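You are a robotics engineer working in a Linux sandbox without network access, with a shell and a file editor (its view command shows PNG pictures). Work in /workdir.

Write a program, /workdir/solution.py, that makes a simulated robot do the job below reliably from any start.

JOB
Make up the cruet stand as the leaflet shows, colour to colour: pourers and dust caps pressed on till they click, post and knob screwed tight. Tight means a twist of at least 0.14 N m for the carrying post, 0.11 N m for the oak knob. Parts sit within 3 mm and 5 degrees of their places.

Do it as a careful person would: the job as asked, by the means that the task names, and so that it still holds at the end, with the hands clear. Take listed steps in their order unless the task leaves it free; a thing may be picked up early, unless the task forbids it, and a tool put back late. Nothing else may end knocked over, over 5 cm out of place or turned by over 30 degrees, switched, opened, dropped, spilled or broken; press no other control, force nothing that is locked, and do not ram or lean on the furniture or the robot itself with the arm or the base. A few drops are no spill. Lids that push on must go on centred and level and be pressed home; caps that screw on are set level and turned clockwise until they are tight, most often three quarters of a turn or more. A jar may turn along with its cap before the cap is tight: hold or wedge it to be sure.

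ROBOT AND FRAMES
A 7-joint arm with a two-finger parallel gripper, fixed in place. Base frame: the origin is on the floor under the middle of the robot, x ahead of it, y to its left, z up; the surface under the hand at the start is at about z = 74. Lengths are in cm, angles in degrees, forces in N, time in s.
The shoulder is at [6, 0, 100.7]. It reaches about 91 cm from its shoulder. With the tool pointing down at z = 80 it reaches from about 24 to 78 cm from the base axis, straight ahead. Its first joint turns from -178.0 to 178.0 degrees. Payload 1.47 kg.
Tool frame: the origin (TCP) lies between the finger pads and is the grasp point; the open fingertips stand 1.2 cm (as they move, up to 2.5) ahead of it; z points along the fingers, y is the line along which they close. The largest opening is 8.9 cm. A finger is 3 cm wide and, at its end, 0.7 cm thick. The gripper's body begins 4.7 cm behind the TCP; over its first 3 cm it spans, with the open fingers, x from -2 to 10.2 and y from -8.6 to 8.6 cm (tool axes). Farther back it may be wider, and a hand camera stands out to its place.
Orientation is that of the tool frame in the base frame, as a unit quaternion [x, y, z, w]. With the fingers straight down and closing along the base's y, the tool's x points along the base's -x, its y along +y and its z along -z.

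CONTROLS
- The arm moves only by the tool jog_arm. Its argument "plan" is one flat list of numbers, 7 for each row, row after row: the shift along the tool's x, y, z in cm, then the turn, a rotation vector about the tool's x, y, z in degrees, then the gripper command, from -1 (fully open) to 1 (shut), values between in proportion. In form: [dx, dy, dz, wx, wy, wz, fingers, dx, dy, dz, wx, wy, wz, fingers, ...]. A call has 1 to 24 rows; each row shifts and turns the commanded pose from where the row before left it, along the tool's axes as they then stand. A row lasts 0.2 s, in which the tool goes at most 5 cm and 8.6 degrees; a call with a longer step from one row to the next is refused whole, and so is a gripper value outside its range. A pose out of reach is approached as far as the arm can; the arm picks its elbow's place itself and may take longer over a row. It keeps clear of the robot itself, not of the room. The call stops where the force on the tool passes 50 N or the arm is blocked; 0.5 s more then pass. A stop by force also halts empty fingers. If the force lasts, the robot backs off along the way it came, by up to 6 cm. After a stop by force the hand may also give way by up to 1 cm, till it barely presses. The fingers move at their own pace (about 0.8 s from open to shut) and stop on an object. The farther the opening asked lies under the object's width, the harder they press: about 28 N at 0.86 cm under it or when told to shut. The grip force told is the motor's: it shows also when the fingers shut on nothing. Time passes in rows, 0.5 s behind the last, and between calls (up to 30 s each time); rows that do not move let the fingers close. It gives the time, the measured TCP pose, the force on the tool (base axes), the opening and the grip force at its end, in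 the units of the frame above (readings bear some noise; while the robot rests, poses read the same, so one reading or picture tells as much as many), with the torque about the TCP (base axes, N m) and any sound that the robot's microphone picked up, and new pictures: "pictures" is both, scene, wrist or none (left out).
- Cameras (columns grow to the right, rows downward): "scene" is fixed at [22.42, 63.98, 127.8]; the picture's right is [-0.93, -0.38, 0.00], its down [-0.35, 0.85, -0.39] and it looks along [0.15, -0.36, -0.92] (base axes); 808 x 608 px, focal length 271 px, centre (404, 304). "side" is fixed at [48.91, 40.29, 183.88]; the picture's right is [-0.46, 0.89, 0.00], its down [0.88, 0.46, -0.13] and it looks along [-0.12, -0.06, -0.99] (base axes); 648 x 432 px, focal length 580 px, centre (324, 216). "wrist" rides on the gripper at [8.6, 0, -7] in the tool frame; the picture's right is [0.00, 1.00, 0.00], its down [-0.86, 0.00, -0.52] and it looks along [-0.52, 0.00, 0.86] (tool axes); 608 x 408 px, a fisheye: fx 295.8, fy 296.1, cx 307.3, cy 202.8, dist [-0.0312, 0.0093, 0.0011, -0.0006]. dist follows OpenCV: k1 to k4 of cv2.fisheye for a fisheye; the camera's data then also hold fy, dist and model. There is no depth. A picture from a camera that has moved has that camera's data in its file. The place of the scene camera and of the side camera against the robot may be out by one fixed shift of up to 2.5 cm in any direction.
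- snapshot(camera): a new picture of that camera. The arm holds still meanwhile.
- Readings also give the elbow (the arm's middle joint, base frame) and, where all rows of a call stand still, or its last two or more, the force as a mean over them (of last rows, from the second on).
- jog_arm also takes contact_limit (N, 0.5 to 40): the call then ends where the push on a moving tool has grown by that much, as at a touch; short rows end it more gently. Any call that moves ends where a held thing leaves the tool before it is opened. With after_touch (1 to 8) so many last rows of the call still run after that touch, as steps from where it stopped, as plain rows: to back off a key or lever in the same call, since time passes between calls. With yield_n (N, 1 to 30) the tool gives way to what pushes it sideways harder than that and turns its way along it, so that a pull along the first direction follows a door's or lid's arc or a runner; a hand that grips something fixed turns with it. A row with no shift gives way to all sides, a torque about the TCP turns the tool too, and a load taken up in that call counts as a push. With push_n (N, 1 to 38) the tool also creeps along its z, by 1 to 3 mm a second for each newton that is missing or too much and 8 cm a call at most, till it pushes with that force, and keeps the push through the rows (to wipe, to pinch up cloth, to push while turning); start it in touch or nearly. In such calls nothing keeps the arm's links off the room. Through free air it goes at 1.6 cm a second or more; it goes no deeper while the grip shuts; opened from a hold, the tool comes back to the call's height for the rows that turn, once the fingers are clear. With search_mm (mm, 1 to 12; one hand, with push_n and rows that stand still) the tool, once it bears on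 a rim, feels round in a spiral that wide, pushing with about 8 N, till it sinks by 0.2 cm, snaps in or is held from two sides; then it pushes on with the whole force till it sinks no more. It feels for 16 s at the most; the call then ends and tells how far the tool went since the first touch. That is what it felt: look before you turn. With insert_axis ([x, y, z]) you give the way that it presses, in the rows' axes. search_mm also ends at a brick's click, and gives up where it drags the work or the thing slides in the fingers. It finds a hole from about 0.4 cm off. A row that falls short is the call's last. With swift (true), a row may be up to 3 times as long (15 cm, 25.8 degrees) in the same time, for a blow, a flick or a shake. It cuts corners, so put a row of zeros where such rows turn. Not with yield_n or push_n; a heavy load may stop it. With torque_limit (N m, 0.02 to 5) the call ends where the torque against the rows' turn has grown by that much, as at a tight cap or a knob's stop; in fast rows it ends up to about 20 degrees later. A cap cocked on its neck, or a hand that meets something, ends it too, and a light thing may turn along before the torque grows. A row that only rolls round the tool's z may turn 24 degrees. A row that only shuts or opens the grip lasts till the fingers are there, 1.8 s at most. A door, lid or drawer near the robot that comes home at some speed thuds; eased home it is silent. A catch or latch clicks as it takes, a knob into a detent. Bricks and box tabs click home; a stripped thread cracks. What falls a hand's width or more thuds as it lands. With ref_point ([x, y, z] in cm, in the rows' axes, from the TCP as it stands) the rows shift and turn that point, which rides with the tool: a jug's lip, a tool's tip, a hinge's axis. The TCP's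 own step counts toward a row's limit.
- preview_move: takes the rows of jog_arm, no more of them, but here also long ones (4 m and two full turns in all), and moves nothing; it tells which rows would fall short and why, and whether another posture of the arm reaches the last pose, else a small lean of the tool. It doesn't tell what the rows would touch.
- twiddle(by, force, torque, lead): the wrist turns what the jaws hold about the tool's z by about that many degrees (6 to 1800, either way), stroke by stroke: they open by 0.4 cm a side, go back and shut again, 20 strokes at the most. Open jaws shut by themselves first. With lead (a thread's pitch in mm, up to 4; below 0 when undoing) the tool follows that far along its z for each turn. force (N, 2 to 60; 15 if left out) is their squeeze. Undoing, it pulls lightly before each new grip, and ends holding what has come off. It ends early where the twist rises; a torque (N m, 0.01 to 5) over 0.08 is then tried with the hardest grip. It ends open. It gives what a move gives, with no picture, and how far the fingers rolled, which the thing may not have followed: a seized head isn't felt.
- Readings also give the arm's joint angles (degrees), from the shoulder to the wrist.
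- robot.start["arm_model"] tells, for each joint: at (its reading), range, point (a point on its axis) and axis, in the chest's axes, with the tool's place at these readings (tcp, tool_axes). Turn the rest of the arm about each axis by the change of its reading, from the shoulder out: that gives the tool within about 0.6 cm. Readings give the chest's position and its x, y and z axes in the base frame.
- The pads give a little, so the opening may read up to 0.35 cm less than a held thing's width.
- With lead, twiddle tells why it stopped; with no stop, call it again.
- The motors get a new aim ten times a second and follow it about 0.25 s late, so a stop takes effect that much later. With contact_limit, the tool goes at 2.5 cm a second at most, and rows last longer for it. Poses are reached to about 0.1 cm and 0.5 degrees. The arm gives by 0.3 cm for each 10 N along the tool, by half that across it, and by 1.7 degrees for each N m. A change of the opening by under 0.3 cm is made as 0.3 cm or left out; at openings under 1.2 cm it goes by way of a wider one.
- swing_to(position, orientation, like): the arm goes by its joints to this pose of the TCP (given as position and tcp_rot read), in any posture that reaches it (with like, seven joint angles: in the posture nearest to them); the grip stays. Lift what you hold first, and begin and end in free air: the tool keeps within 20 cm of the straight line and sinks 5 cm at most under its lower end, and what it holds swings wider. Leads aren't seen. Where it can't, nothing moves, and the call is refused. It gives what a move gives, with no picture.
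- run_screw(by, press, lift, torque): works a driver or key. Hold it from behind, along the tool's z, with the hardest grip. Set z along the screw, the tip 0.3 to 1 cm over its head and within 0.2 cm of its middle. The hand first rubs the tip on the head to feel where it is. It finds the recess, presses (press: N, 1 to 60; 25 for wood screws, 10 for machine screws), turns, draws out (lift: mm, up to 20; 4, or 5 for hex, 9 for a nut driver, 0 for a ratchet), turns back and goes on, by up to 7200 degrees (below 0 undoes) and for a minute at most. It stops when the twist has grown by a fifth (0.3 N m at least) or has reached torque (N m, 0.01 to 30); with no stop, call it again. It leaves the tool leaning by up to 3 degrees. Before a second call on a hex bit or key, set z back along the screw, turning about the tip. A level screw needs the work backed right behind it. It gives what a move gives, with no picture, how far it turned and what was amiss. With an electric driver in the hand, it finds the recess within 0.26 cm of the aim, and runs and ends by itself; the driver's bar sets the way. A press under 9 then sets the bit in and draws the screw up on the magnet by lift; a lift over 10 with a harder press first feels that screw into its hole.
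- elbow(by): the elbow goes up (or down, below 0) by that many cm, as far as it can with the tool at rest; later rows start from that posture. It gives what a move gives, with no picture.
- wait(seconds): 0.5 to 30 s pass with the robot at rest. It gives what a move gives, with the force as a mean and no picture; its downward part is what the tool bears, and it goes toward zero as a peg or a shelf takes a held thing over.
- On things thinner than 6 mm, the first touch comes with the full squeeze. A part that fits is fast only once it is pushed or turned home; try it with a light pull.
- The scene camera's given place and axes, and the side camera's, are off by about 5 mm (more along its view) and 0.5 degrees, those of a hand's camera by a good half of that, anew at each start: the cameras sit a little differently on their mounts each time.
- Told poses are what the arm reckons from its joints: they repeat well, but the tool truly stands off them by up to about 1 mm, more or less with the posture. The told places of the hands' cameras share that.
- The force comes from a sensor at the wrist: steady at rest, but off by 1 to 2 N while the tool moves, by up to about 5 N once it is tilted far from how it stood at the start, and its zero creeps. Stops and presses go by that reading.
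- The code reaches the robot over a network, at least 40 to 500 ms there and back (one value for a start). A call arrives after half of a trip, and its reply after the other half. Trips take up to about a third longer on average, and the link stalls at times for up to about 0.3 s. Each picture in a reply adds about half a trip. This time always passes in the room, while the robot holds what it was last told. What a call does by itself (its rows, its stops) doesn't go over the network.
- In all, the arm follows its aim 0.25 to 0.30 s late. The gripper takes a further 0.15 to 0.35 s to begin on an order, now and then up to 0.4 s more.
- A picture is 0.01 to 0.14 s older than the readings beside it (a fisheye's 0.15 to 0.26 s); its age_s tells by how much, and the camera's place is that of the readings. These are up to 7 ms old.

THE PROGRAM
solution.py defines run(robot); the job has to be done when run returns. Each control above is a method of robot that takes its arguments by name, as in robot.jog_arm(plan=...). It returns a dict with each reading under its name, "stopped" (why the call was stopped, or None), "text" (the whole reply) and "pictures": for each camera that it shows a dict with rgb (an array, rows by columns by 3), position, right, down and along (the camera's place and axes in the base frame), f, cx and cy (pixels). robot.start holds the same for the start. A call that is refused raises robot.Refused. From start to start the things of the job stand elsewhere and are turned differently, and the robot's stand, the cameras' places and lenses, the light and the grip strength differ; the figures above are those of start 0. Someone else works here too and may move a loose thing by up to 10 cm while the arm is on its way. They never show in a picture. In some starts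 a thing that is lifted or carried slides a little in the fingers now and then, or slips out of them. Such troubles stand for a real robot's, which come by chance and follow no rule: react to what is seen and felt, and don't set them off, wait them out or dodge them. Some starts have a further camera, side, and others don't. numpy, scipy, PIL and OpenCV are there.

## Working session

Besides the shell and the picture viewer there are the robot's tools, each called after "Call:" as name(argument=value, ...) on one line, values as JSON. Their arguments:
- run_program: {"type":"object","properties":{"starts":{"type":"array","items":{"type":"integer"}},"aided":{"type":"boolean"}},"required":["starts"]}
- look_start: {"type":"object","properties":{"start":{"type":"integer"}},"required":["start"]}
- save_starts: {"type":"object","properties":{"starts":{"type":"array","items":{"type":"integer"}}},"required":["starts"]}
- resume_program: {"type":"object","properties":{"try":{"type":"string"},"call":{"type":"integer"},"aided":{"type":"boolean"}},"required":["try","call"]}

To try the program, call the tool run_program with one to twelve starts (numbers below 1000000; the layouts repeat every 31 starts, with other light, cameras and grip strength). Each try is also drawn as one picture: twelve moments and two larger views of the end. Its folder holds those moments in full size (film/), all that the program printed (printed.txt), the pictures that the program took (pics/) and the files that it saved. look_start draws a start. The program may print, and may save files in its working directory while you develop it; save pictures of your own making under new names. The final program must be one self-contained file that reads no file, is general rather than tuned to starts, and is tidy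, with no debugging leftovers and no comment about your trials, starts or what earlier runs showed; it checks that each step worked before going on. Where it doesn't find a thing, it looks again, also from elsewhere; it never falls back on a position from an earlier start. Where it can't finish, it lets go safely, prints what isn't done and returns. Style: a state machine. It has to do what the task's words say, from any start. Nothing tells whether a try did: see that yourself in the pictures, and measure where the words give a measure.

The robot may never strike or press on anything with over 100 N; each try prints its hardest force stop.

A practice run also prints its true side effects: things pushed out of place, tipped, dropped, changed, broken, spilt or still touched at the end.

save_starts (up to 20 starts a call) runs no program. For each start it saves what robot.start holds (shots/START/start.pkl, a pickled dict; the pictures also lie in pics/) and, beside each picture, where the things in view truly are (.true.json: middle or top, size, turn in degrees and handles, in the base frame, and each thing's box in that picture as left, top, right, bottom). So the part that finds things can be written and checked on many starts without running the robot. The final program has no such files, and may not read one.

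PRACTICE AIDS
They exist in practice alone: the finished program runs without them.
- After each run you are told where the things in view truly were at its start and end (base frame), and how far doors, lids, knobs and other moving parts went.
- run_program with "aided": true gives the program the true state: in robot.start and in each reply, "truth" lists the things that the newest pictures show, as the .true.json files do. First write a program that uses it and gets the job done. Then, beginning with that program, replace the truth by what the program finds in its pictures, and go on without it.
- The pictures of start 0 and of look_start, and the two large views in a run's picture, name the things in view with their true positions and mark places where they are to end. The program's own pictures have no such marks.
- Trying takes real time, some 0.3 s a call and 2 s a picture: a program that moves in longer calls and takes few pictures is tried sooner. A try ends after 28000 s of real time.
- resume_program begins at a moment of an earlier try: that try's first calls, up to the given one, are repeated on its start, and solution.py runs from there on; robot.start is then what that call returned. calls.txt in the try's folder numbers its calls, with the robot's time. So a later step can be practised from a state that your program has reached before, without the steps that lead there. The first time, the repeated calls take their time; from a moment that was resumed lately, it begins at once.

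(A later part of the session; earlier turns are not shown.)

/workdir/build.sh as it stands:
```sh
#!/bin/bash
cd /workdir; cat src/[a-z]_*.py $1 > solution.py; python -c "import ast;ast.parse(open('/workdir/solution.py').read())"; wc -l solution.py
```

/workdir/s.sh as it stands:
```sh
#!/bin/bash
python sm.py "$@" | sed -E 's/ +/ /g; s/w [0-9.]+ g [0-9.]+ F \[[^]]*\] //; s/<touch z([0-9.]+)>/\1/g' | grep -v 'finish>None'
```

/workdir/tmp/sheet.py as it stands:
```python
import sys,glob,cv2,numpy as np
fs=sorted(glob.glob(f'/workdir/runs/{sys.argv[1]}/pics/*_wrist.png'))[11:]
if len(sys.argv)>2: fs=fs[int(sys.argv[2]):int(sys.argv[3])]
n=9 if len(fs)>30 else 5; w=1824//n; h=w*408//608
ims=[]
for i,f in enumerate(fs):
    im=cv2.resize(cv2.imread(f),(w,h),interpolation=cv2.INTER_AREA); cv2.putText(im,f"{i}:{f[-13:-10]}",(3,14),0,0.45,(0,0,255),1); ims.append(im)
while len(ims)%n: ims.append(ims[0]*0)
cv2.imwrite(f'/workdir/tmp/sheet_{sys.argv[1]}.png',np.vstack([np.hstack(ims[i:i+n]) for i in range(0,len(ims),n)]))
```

```bash
cd /workdir; for n in 113 120 123 128 130; do echo "=== $n"; cat runs/057_start$n/printed.txt; grep -nE '!!|inspect|search|park|slipped|drag|EXC' runs/057_start$n/log.txt | cut -c1-260; done
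```

```text
=== 113
=== 120
4:t66.3 carry post EXC !! Slipped() [ 49.96 -21.3   99.22  -0.09   0.14] [-0.1, -0.1, 0.5] 0.0 <!! stopped in row 6: the held thing left the tool; the commanded pose is now the measured one [49.96, -21.3, 99.22] [-0.1, -0.1, 0.5]>
5:t71.2 slipped>inspect post q3 -8 n4 cpu0 foot [ 50.03 -21.34  74.  ] 
6:t85.8 inspect>choose post q3 -8 n4 cpu10 foot [ 49.82 -24.45  74.65] T88.3 Y-159 
7:t98.3 approach>inspect post q3 -29 n1 cpu0 pitch -20.0 twist 111 cost 6.4 foot [ 49.82 -24.45  74.65] T88.3 Y-159 
8:t117.4 inspect>take post q3 -12 n5 cpu9 foot [ 50.1  -24.31  74.65] T88.3 Y-159 
12:t170.5 screw>inspect post q3 -3 n9 cpu0  <!! the jaws are shut, and hold nothing [42.52, 5.81, 96.16] [-0.4, 0.1, -0.2]> <rolled 0.0 z96.16> <!! the jaws are shut, and hold nothing [42.52, 5.81, 96.16] [-0.3, 0.0, -0.1]> <rolled 0.0 z96.16> <!! the jaws are
13:t186.4 inspect>choose post q3 10 n4 cpu10 foot [38.5   1.68 78.15] T98.64063841480902 Y-67 
14:t201.6 approach>inspect post q3 -18 n1 cpu0 pitch -30.0 twist 47 cost 7.3 foot [38.5   1.68 78.15] T98.64063841480902 Y-67 
15:t219.1 inspect>take post q3 -1 n5 cpu12 foot [38.58  2.1  78.88] T101.07714885726648 Y-68 
17:t239.5 carry>park post q3 -2 n0 cpu0 w 2.2 g 24.7 F [-0.4, -0.2, -1.4] foot [38.57  2.15 80.82] 
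18:t252.5 park>inspect post q3 -6 n4 cpu1 foot [ 32.7  -19.78  78.6 ] T101.07714885726648 Y-37  <touch z76.93>
19:t267.4 inspect>take post q3 -16 n4 cpu9 foot [ 32.01 -19.73  76.22] T93.04035431415672 Y-36 
21:t288.2 carry>park post q3 2 n0 cpu0 w 2.23 g 24.0 F [-0.2, -0.1, -1.3] foot [ 32.03 -19.86  78.18] 
22:t305.6 park>inspect post q3 18 n5 cpu1 foot [43.49 30.83 76.14] T93.04035431415672 Y-40  <touch z77.19>
23:t323.5 inspect>take post q3 11 n5 cpu12 foot [43.67 30.99 74.65] T88.3 Y-40 
=== 123
27:t332.1 check>inspect cruet (blue) q3 -7 n2 cpu0  <sits [0. 0. 0.] [0.] !!>
28:t349.8 inspect>choose cruet (blue) q3 2 n4 cpu1 foot [44.75 55.91 75.2 ]  <sits [ 0.02 -0.16  0.14] [0.56 0.62 0.72]>
=== 128
39:t427.1 take>inspect collar (yellow) q3 7 n4 cpu0 
40:t443.8 inspect>choose collar (yellow) q3 21 n4 cpu1 foot [47.87  3.79 74.  ] 
=== 130
24:t279.2 take cruet (blue) EXC !! Slipped() [ -15.18   29.45   90.47 -110.15   11.76] [0.4, 0.2, 0.6] 0.0 <!! stopped in row 2: the held thing left the tool; the commanded pose is now the measured one [-15.18, 29.45, 90.47] [0.4, 0.2, 0.6]>
25:t283.5 slipped>inspect cruet (blue) q3 114 n8 cpu0 foot [-15.38  29.1   74.  ] 
26:t300.6 inspect>take cruet (blue) q3 85 n4 cpu2 foot [-15.48  29.02  74.  ] 
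28:t324.2 carry cruet (blue) EXC !! Slipped() [  -7.44   34.99   93.26 -120.27   12.38] [0.2, 0.5, 0.1] 0.0 <!! stopped in row 4: the held thing left the tool; the commanded pose is now the measured one [-7.44, 34.99, 93.26] [0.2, 0.5, 0.1]>
29:t328.7 slipped>inspect cruet (blue) q3 120 n4 cpu0 foot [-7.57 34.8  74.  ] 
30:t340.5 inspect>choose cruet (blue) q3 112 n4 cpu2 foot [-13.49  30.39  74.  ] 
```

```bash
cd /workdir && sed -n 1,32p runs/057_start120/log.txt | cut -c1-420; sed -n 20,34p runs/057_start130/log.txt | cut -c1-300; python tmp/sheet.py 057_start120 0 30
```

```text
t45.5 survey>choose None q3 11 n15 cpu14 fix [-0.31 -0.19 -0.74 -0.32  0.14  0.21] base [  42.51    5.8  -172.55] missing []
t58.0 approach>take post q3 -9 n1 cpu0 pitch 0.0 twist 0 cost 2.4 foot [ 56.99 -27.76  74.5 ] 
t64.5 take>carry post q3 -9 n3 cpu0 w 2.23 g 23.7 F [0.0, 0.0, -1.2] foot [ 56.96 -27.79  77.75] 
t66.3 carry post EXC !! Slipped() [ 49.96 -21.3   99.22  -0.09   0.14] [-0.1, -0.1, 0.5] 0.0 <!! stopped in row 6: the held thing left the tool; the commanded pose is now the measured one [49.96, -21.3, 99.22] [-0.1, -0.1, 0.5]>
t71.2 slipped>inspect post q3 -8 n4 cpu0 foot [ 50.03 -21.34  74.  ] 
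t85.8 inspect>choose post q3 -8 n4 cpu10 foot [ 49.82 -24.45  74.65] T88.3 Y-159 
t98.3 approach>inspect post q3 -29 n1 cpu0 pitch -20.0 twist 111 cost 6.4 foot [ 49.82 -24.45  74.65] T88.3 Y-159 
t117.4 inspect>take post q3 -12 n5 cpu9 foot [ 50.1  -24.31  74.65] T88.3 Y-159 
t134.6 take>carry post q3 -18 n4 cpu0 w 2.2 g 23.7 F [-0.2, 0.0, -1.4] foot [ 50.2  -24.55  76.48] 
t141.3 carry>insert post q3 18 n2 cpu0 w 2.2 g 23.9 F [-0.1, -0.3, -1.3] foot [28.23 17.39 79.15]  aim [0. 0.] tw 50.0 P 68
t152.9 insert>screw post q3 50 n5 cpu0 w 2.2 g 24.1 F [-0.7, -0.2, 0.4] foot [42.58  5.72 77.57]  <touch z96.0>
t170.5 screw>inspect post q3 -3 n9 cpu0  <!! the jaws are shut, and hold nothing [42.52, 5.81, 96.16] [-0.4, 0.1, -0.2]> <rolled 0.0 z96.16> <!! the jaws are shut, and hold nothing [42.52, 5.81, 96.16] [-0.3, 0.0, -0.1]> <rolled 0.0 z96.16> <!! the jaws are shut, and hold nothing [42.52, 5.81, 96.16] [-0.4, 0.0, -0.2]> <rolled 0.0 z96.16> <!! the jaws are shut, and hold nothing [42.52, 5.81, 96.16] [-0.3, -0.1, -0.3]
t186.4 inspect>choose post q3 10 n4 cpu10 foot [38.5   1.68 78.15] T98.64063841480902 Y-67 
t201.6 approach>inspect post q3 -18 n1 cpu0 pitch -30.0 twist 47 cost 7.3 foot [38.5   1.68 78.15] T98.64063841480902 Y-67 
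t219.1 inspect>take post q3 -1 n5 cpu12 foot [38.58  2.1  78.88] T101.07714885726648 Y-68 
t239.5 take>carry post q3 -2 n4 cpu0 w 2.2 g 24.7 F [-0.4, -0.2, -1.4] foot [38.57  2.15 80.82] 
t239.5 carry>park post q3 -2 n0 cpu0 w 2.2 g 24.7 F [-0.4, -0.2, -1.4] foot [38.57  2.15 80.82] 
t252.5 park>inspect post q3 -6 n4 cpu1 foot [ 32.7  -19.78  78.6 ] T101.07714885726648 Y-37  <touch z76.93>
t267.4 inspect>take post q3 -16 n4 cpu9 foot [ 32.01 -19.73  76.22] T93.04035431415672 Y-36 
t288.2 take>carry post q3 2 n5 cpu0 w 2.23 g 24.0 F [-0.2, -0.1, -1.3] foot [ 32.03 -19.86  78.18] 
t288.2 carry>park post q3 2 n0 cpu0 w 2.23 g 24.0 F [-0.2, -0.1, -1.3] foot [ 32.03 -19.86  78.18] 
t305.6 park>inspect post q3 18 n5 cpu1 foot [43.49 30.83 76.14] T93.04035431415672 Y-40  <touch z77.19>
t323.5 inspect>take post q3 11 n5 cpu12 foot [43.67 30.99 74.65] T88.3 Y-40 
t347.8 take>carry post q3 24 n7 cpu0 w 2.2 g 23.9 F [-0.3, 0.0, -1.2] foot [43.68 31.07 76.65] 
t353.3 carry>insert post q3 21 n1 cpu1 w 2.2 g 23.9 F [-0.3, 0.0, -1.0] foot [28.29 17.41 79.48]  aim [0. 0.] tw 50.0 P 68
t373.1 insert>screw post q3 50 n10 cpu0 w 2.2 g 23.8 F [-0.5, 0.0, -1.0] foot [42.41  5.86 77.46]  <touch z96.0> <touch z95.82>
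t490.1 screw>check post q3 49 n4 cpu0  <rolled 1010.0 z96.07> <the twist at the wrist rose to the torque asked for [42.65, 5.82, 96.28] [0.1, -0.2, 0.5]> <rolled 413.0 z96.28>
t493.2 check>choose post q3 45 n2 cpu0 
t501.2 approach>take cruet (red) q3 8 n3 cpu0 pitch 0 twist -10 cost 2.5 foot [35.96 22.71 74.  ] 
t507.4 take>carry cruet (red) q3 8 n3 cpu0 w 2.23 g 24.3 F [0.1, -0.2, -2.3] foot [35.94 22.64 76.06] 
t509.9 carry>insert cruet (red) q3 -2 n1 cpu0 w 2.2 g 23.8 F [0.0, 0.0, -2.4] foot [46.6  11.14 78.84]  aim [0. 0.] tw -10.0 P 0 <see_held [0.05 0.07 0.27 0.42] [0.75]>
t519.3 insert>check cruet (red) q3 -2 n5 cpu0 w 2.2 g 24.3 F [-0.1, -0.2, -1.8] foot [46.53 11.16 75.61]  <touch z89.8>
t253.2 carry>insert cruet (green) q3 74 n1 cpu0 w 2.28 g 28.4 F [0.5, 0.4, -2.2] foot [ 7.84 50.07 78.87]  aim [0. 0.] tw 20.0 P 4 <see_held [ 0.09  0.06 -0.06  0.35] [0.65]>
t259.9 insert>check cruet (green) q3 69 n2 cpu0 w 2.28 g 28.2 F [0.4, 0.5, -2.2] foot [ 7.8  49.89 75.18]  <touch z89.48>
t262.9 check>choose cruet (green) q3 78 n2 cpu0  <sits [ 0.08 -0.09  0.06] [0.58]>
t270.4 approach>take cruet (blue) q3 113 n2 cpu0 pitch 12 twist -110 cost 4.9 foot [-15.45  29.18  74.  ] 
t279.2 take cruet (blue) EXC !! Slipped() [ -15.18   29.45   90.47 -110.15   11.76] [0.4, 0.2, 0.6] 0.0 <!! stopped in row 2: the held thing left the tool; the commanded pose is now the measured one [-15.18, 29.45, 90.47] [0.4, 0.2, 0.6]>
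t283.5 slipped>inspect cruet (blue) q3 114 n8 cpu0 foot [-15.38  29.1   74.  ] 
t300.6 inspect>take cruet (blue) q3 85 n4 cpu2 foot [-15.48  29.02  74.  ] 
t322.8 take>carry cruet (blue) q3 111 n5 cpu5 w 2.28 g 28.0 F [0.4, 0.1, -2.8] foot [-15.46  29.06  76.02] 
t324.2 carry cruet (blue) EXC !! Slipped() [  -7.44   34.99   93.26 -120.27   12.38] [0.2, 0.5, 0.1] 0.0 <!! stopped in row 4: the held thing left the tool; the commanded pose is now the measured one [-7.44, 34.99, 93.26] [0.2, 0.5, 0.1]>
t328.7 slipped>inspect cruet (blue) q3 120 n4 cpu0 foot [-7.57 34.8  74.  ] 
t340.5 inspect>choose cruet (blue) q3 112 n4 cpu2 foot [-13.49  30.39  74.  ] 
t350.9 approach>take cruet (blue) q3 118 n2 cpu1 pitch 8 twist -120 cost 4.6 foot [-13.4   30.46  74.  ] 
t358.4 take>carry cruet (blue) q3 112 n4 cpu0 w 2.24 g 27.8 F [0.2, 0.2, -2.5] foot [-13.35  30.42  75.97] 
t363.9 carry>insert cruet (blue) q3 114 n1 cpu0 w 2.24 g 27.6 F [0.0, 0.2, -2.5] foot [-0.2  39.3  78.86]  aim [0. 0.] tw 0.0 P 8 <see_held [-0.08 -0.08  0.03  0.26] [0.64]>
t370.8 insert>check cruet (blue) q3 109 n2 cpu0 w 2.24 g 27.8 F [0.3, 0.2, -1.9] foot [ 0.03 39.17 75.2 ]  <touch z89.59>
```

View /workdir/tmp/sheet_057_start120.png

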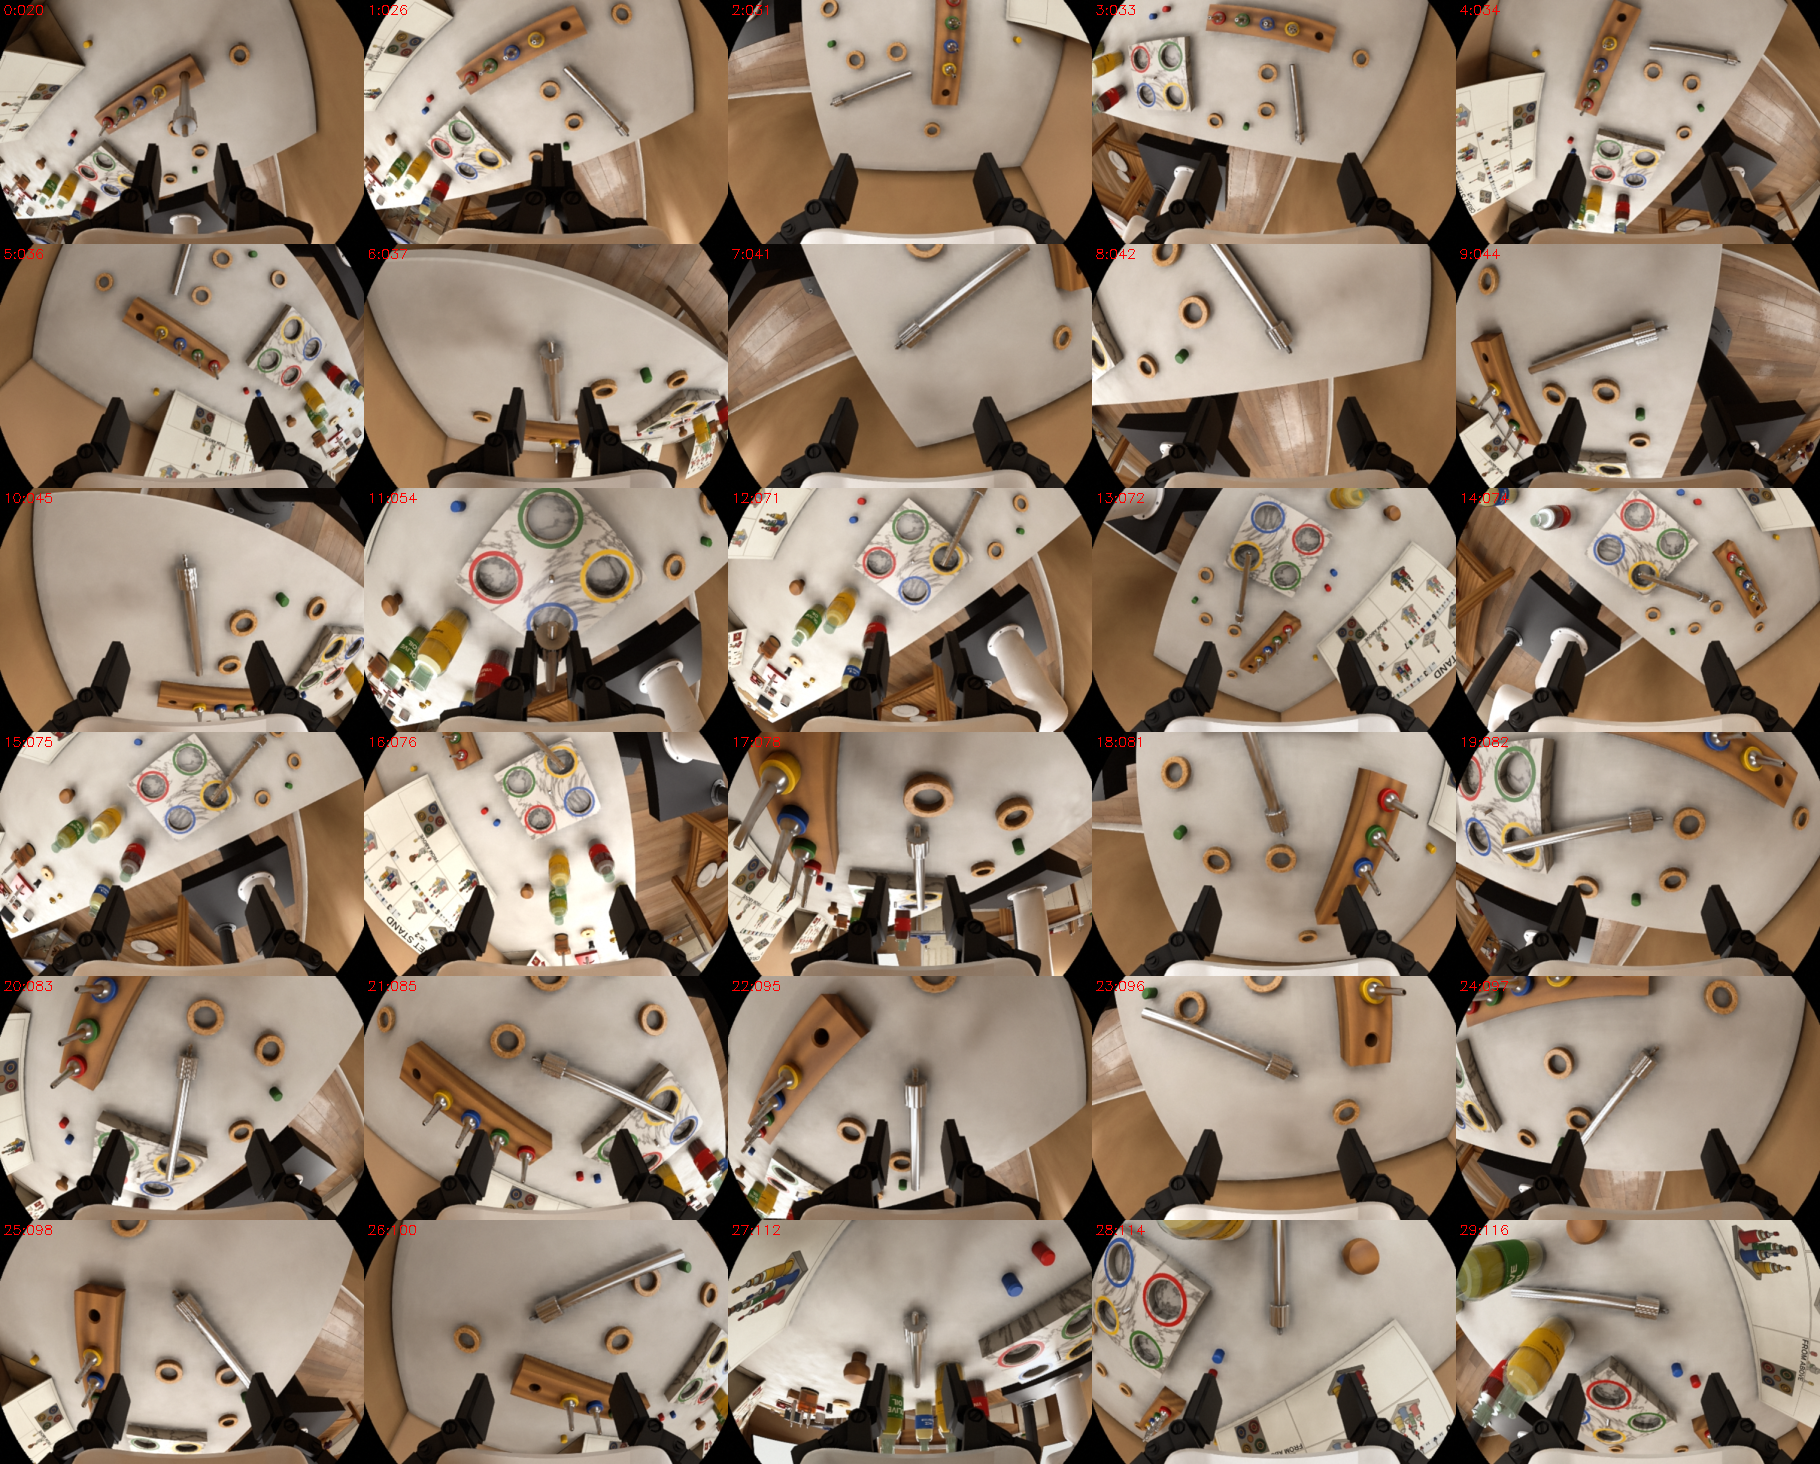

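```bash
cd /workdir && for f in runs/0[3-5]*/log.txt; do awk -v f=$f '/carry>insert post/{p=$0; if (match(p,/ P -?[0-9]+/)) P=substr(p,RSTART+3,RLENGTH-3)} /insert>.* post/{ if (P+0>30 || P+0<-30) {s=$0; sub(/ q3.*foot/,"",s); getline n; sub(/ q3 -?[0-9]+/,"",n); print substr(f,6,14), "P" P, s, "=>", substr(n,1,110)} }' $f; done | sed -E 's/<touch z([0-9.]+)>/\1/g; s/ +/ /g' | cut -c1-330; echo; for f in runs/057*/log.txt runs/04[0-9]*/log.txt; do grep -h 'insert>screw post' $f | sed -E 's/.*foot//; s/<touch z([0-9.]+)>/\1/g' | cut -c1-120; done | head -30
```

```text
045_start13/lo P68 t228.8 insert>screw post [ 4.09 60.84 76.99] err [-0.01 -0.02 0.21] tilt 0 95.3 => t333.0 screw>check post n4 cpu0 <rolled 1130.0 z95.93> <the twist at the wrist rose to the torque asked for [
045_start16/lo P68 t213.2 insert>screw post [45.96 6.37 77.6 ] err [ 0.17 -0.11 0.4 ] tilt 0 !! 96.22 95.99 => t324.1 screw>check post n4 cpu0 <rolled 1000.0 z95.98> <the twist at the wrist rose to the torque asked for [
045_start17/lo P69 t203.2 insert>screw post [ 5.7 55.62 77.07] err [ 0.03 -0.05 0.13] tilt 0 96.25 96.25 96.14 95.48 => t314.8 screw>check post n6 cpu0 <rolled 1050.0 z95.88> <the twist at the wrist rose to the torque asked for [
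046_start13/lo P69 t253.2 insert>screw post [ 4.37 60.6 77.55] err [-0.1 0.02 0.55] tilt 1 !! 95.98 95.82 => t359.0 screw>check post n6 cpu0 <rolled 1130.0 z95.72> <the twist at the wrist rose to the torque asked for [
046_start19/lo P68 t252.6 insert>screw post [49.46 21.08 77.13] err [-0.07 0.13 0.07] tilt 0 96.25 95.49 => t356.7 screw>check post n4 cpu0 <rolled 1120.0 z95.89> <the twist at the wrist rose to the torque asked for [
046_start20/lo P69 t284.4 insert>screw post [29.49 40.4 77.12] err [-0.2 0.48 0.08] tilt 0 !! 96.4 96.38 96.39 96.39 96.39 96.38 96.38 95.43 => t392.6 screw>check post n6 cpu0 <rolled 1110.0 z95.91> <the twist at the wrist rose to the torque asked for [
046_start21/lo P69 t315.2 insert>screw post [ 4. 56.44 76.96] err [-0.06 0.04 0.24] tilt 0 96.32 96.23 96.31 96.17 96.32 96.31 96.31 96.09 96.06 96.33 96.31 95.32 => t418.8 screw>check post n4 cpu0 <rolled 1100.0 z95.97> <the twist at the wrist rose to the torque asked for [
047_start23/lo P-38 t216.6 insert>screw post [32.45 37.98 76.8 ] err [-0.14 -0.1 0.4 ] tilt 0 !! 96.37 96.32 96.34 96.37 96.37 95.36 => t331.8 screw>check post n7 cpu0 <rolled 1020.0 z96.01> <the twist at the wrist rose to the torque asked for [
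047_start24/lo P69 t260.5 insert>screw post [32.31 50.59 77.55] err [-0.03 0.25 0.45] tilt 0 !! 96.17 96.13 96.13 96.15 96.12 96.12 96.14 96.12 96.13 96.11 96.13 95.92 => t372.8 screw>check post n7 cpu0 <rolled 1060.0 z95.95> <the twist at the wrist rose to the torque asked for [
047_start26/lo P68 t170.4 insert>screw post [ 4.48 49.24 76.71] err [0.53 0.27 0.09] tilt 4 !! 94.65 => t188.2 screw>inspect post n9 cpu0 <!! the jaws are shut, and hold nothing [4.42, 49.16, 96.27] [0.0, 0.2, -0.
047_start27/lo P69 t169.4 insert>screw post [42.61 5.97 77.6 ] err [ 0.05 -0.12 0.4 ] tilt 0 !! 96.1 95.96 => t295.5 screw>check post n6 cpu0 <rolled 1010.0 z95.91> <the twist at the wrist rose to the torque asked for [
047_start28/lo P68 t213.4 insert>screw post [47.33 6.64 76.79] err [ 0.2 -0.16 0.41] tilt 0 !! 96.12 95.17 => t325.8 screw>check post n6 cpu0 <rolled 1010.0 z96.08> <the twist at the wrist rose to the torque asked for [
048_start13/lo P68 t289.1 insert>screw post [ 4.13 60.75 76.7 ] err [-0.06 0.05 0.5 ] tilt 0 !! 95.1 => t391.8 screw>check post n4 cpu0 <rolled 1130.0 z95.91> <the twist at the wrist rose to the torque asked for [
048_start20/lo P68 t309.7 insert>screw post [29.35 40.81 77.05] err [-0.05 0.03 0.15] tilt 0 96.32 95.49 => t413.9 screw>check post n4 cpu0 <rolled 1120.0 z95.95> <the twist at the wrist rose to the torque asked for [
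048_start23/lo P68 t235.7 insert>screw post [32.4 37.9 76.93] err [0.03 0.02 0.27] tilt 0 95.25 => t349.9 screw>check post n5 cpu0 <rolled 1010.0 z95.89> <the twist at the wrist rose to the torque asked for [
057_start120/l P68 t152.9 insert>screw post [42.58 5.72 77.57] 96.0 => t170.5 screw>inspect post n9 cpu0 <!! the jaws are shut, and hold nothing [42.52, 5.81, 96.16] [-0.4, 0.1, -0
057_start120/l P68 t373.1 insert>screw post [42.41 5.86 77.46] 96.0 95.82 => t490.1 screw>check post n4 cpu0 <rolled 1010.0 z96.07> <the twist at the wrist rose to the torque asked for [

 [29.36 40.93 77.49]  96.56
 [42.58  5.72 77.57]  96.0
 [42.41  5.86 77.46]  96.0 95.82
 [45.13 49.15 77.22]  96.41
 [34.76 40.86 77.31]  96.48
 [ 4.01 44.54 77.22]  96.32
 [ 1.86 54.25 77.53] err [-0.05 -0.06 -0.33] tilt 0 !! 96.57
 [38.58 43.36 77.24] err [ 0.2   0.21 -0.04] tilt 0 96.19
 [41.78 10.64 77.26] err [ 0.01 -0.08 -0.06] tilt 0 96.29
 [50.47 36.47 77.2 ] err [ 0.1  -0.05 -0.  ] tilt 0 96.22
 [ 4.07 60.76 77.22] err [-0.03  0.03 -0.02] tilt 0 96.41
 [ 2.41 50.64 77.21] err [-0.03  0.14 -0.01] tilt 0 96.34
 [24.02 50.89 77.2 ] err [ 0.09  0.17 -0.  ] tilt 0 96.24
 [46.2   6.35 77.25] err [ 0.02  0.04 -0.05] tilt 0 96.24
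 [ 5.59 55.75 77.22] err [ 0.07 -0.09 -0.02] tilt 0 96.48
 [ 3.15 48.14 77.26] err [-0.05  0.03 -0.06] tilt 0 96.33
 [49.27 21.08 77.24] err [ 0.11  0.06 -0.04] tilt 0 96.26
 [29.29 40.99 77.25] err [ 0.01 -0.08 -0.05] tilt 0 96.34
 [ 3.97 56.51 77.21] err [-0.04  0.01 -0.01] tilt 0 96.48
 [ 8.01 51.2  77.16] err [-0.16  0.03  0.04] tilt 0 96.24
 [32.34 37.78 77.23] err [ 0.07  0.09 -0.03] tilt 0 97.22 96.37
 [32.21 50.71 77.24] err [ 0.06  0.06 -0.04] tilt 0 96.27
 [ 2.68 62.87 77.21] err [-0.06  0.05 -0.01] tilt 0 96.65
 [ 4.41 49.15 77.26] err [-0.09 -0.1  -0.06] tilt 0 96.38
 [42.37  5.7  77.22] err [ 0.19  0.06 -0.02] tilt 0 96.18
 [47.46  6.62 77.23] err [ 0.1  -0.06 -0.03] tilt 0 96.31
 [50.41  9.68 77.23] err [ 0.05  0.07 -0.03] tilt 0 96.28
 [45.08 49.27 77.2 ] err [-0.02  0.06 -0.  ] tilt 0 96.36
 [35.42 41.49 77.23] err [ 0.06  0.04 -0.03] tilt 0 96.3
 [ 6.19 57.73 77.22] err [ 0.07  0.17 -0.02] tilt 0 96.44
```

```bash
cd /workdir && ./build.sh && cp solution.py tmp/final_v3.py && cp -r src tmp/src_v6 && md5sum solution.py && diff tmp/final_v2.py solution.py; python -m pyflakes solution.py 2>&1 | head; grep -nE 'open\(|pickle|truth|imwrite|print\(' solution.py
```

```text
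1797 solution.py
1486669c7a527531f367301e976550bb  solution.py
411a412,418
>     @property
>     def sight(self):
>         """The point to look at, and the least slope off the vertical; a cruet's label doesn't show from above."""
>         if self.kind is CRUET and not self.lies:
>             return self.foot + self.shape.middle * UP, 0.37
>         return self.waist, 0.0
> 
1391,1392c1398,1399
<     def vantage(self, pose, point, margin=MARGIN):
<         """This pose, or one higher or further back, from which the camera sees a point at a slant."""
---
>     def vantage(self, pose, point, slope, margin=MARGIN):
>         """This pose, or one higher or aside, from which the camera sees a point at a slant."""
1393a1401
>         shifts = (*range(0, 21, 2), -2, -4, -6, -8) if slope else range(0, 17, 2)
1395c1403
<                           for up in (0, 4, 8, 12, 17, 22) for shift in range(0, 17, 2)])
---
>                           for up in (0, 4, 8, 12, 17, 22) for shift in shifts])
1398,1399c1406,1408
<         good = (np.hypot(*sight.T[:2]) > 5.5) & (-z < x) & (x < 0.05 * z) & (self.space().room(poses) > margin)
<         return poses[good.argmax()]
---
>         aside = np.hypot(*sight.T[:2])
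>         good = (aside > 5.5) & (-z < x) & (x < 0.05 * z) & (self.space().room(poses) > margin)
>         return poses[np.argmax(good * (1 + (aside > -slope * sight[:, 2])))]
1401c1410
<     def look_at(self, point, twists=(-120, -40, 40, 120)):
---
>     def look_at(self, point, slope=0.0, twists=(-120, -40, 40, 120)):
1406c1415
<             poses = np.array([self.vantage(pose_at(over, twist, pitch), point, 2.5) for pitch in pitches])
---
>             poses = np.array([self.vantage(pose_at(over, twist, pitch), point, slope, 2.5) for pitch in pitches])
1544c1553
<         views = list(self.look_at(part.waist))
---
>         views = list(self.look_at(*part.sight))
1581c1590
<         view = self.look_from(self.vantage(pose, part.foot + 6 * UP) if part.kind is CRUET else pose)
---
>         view = self.look_from(self.vantage(pose, *part.sight) if part.kind is CRUET and not part.lies else pose)
1644c1653
<         views = self.look_at(well, (self.twist, -120, -40, 40, 120))
---
>         views = self.look_at(well, twists=(self.twist, -120, -40, 40, 120))
python3.13: No module named pyflakes
1336:                    print(f"Stopping: {trouble}")
1340:                print(f"Not done: {part}")
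```

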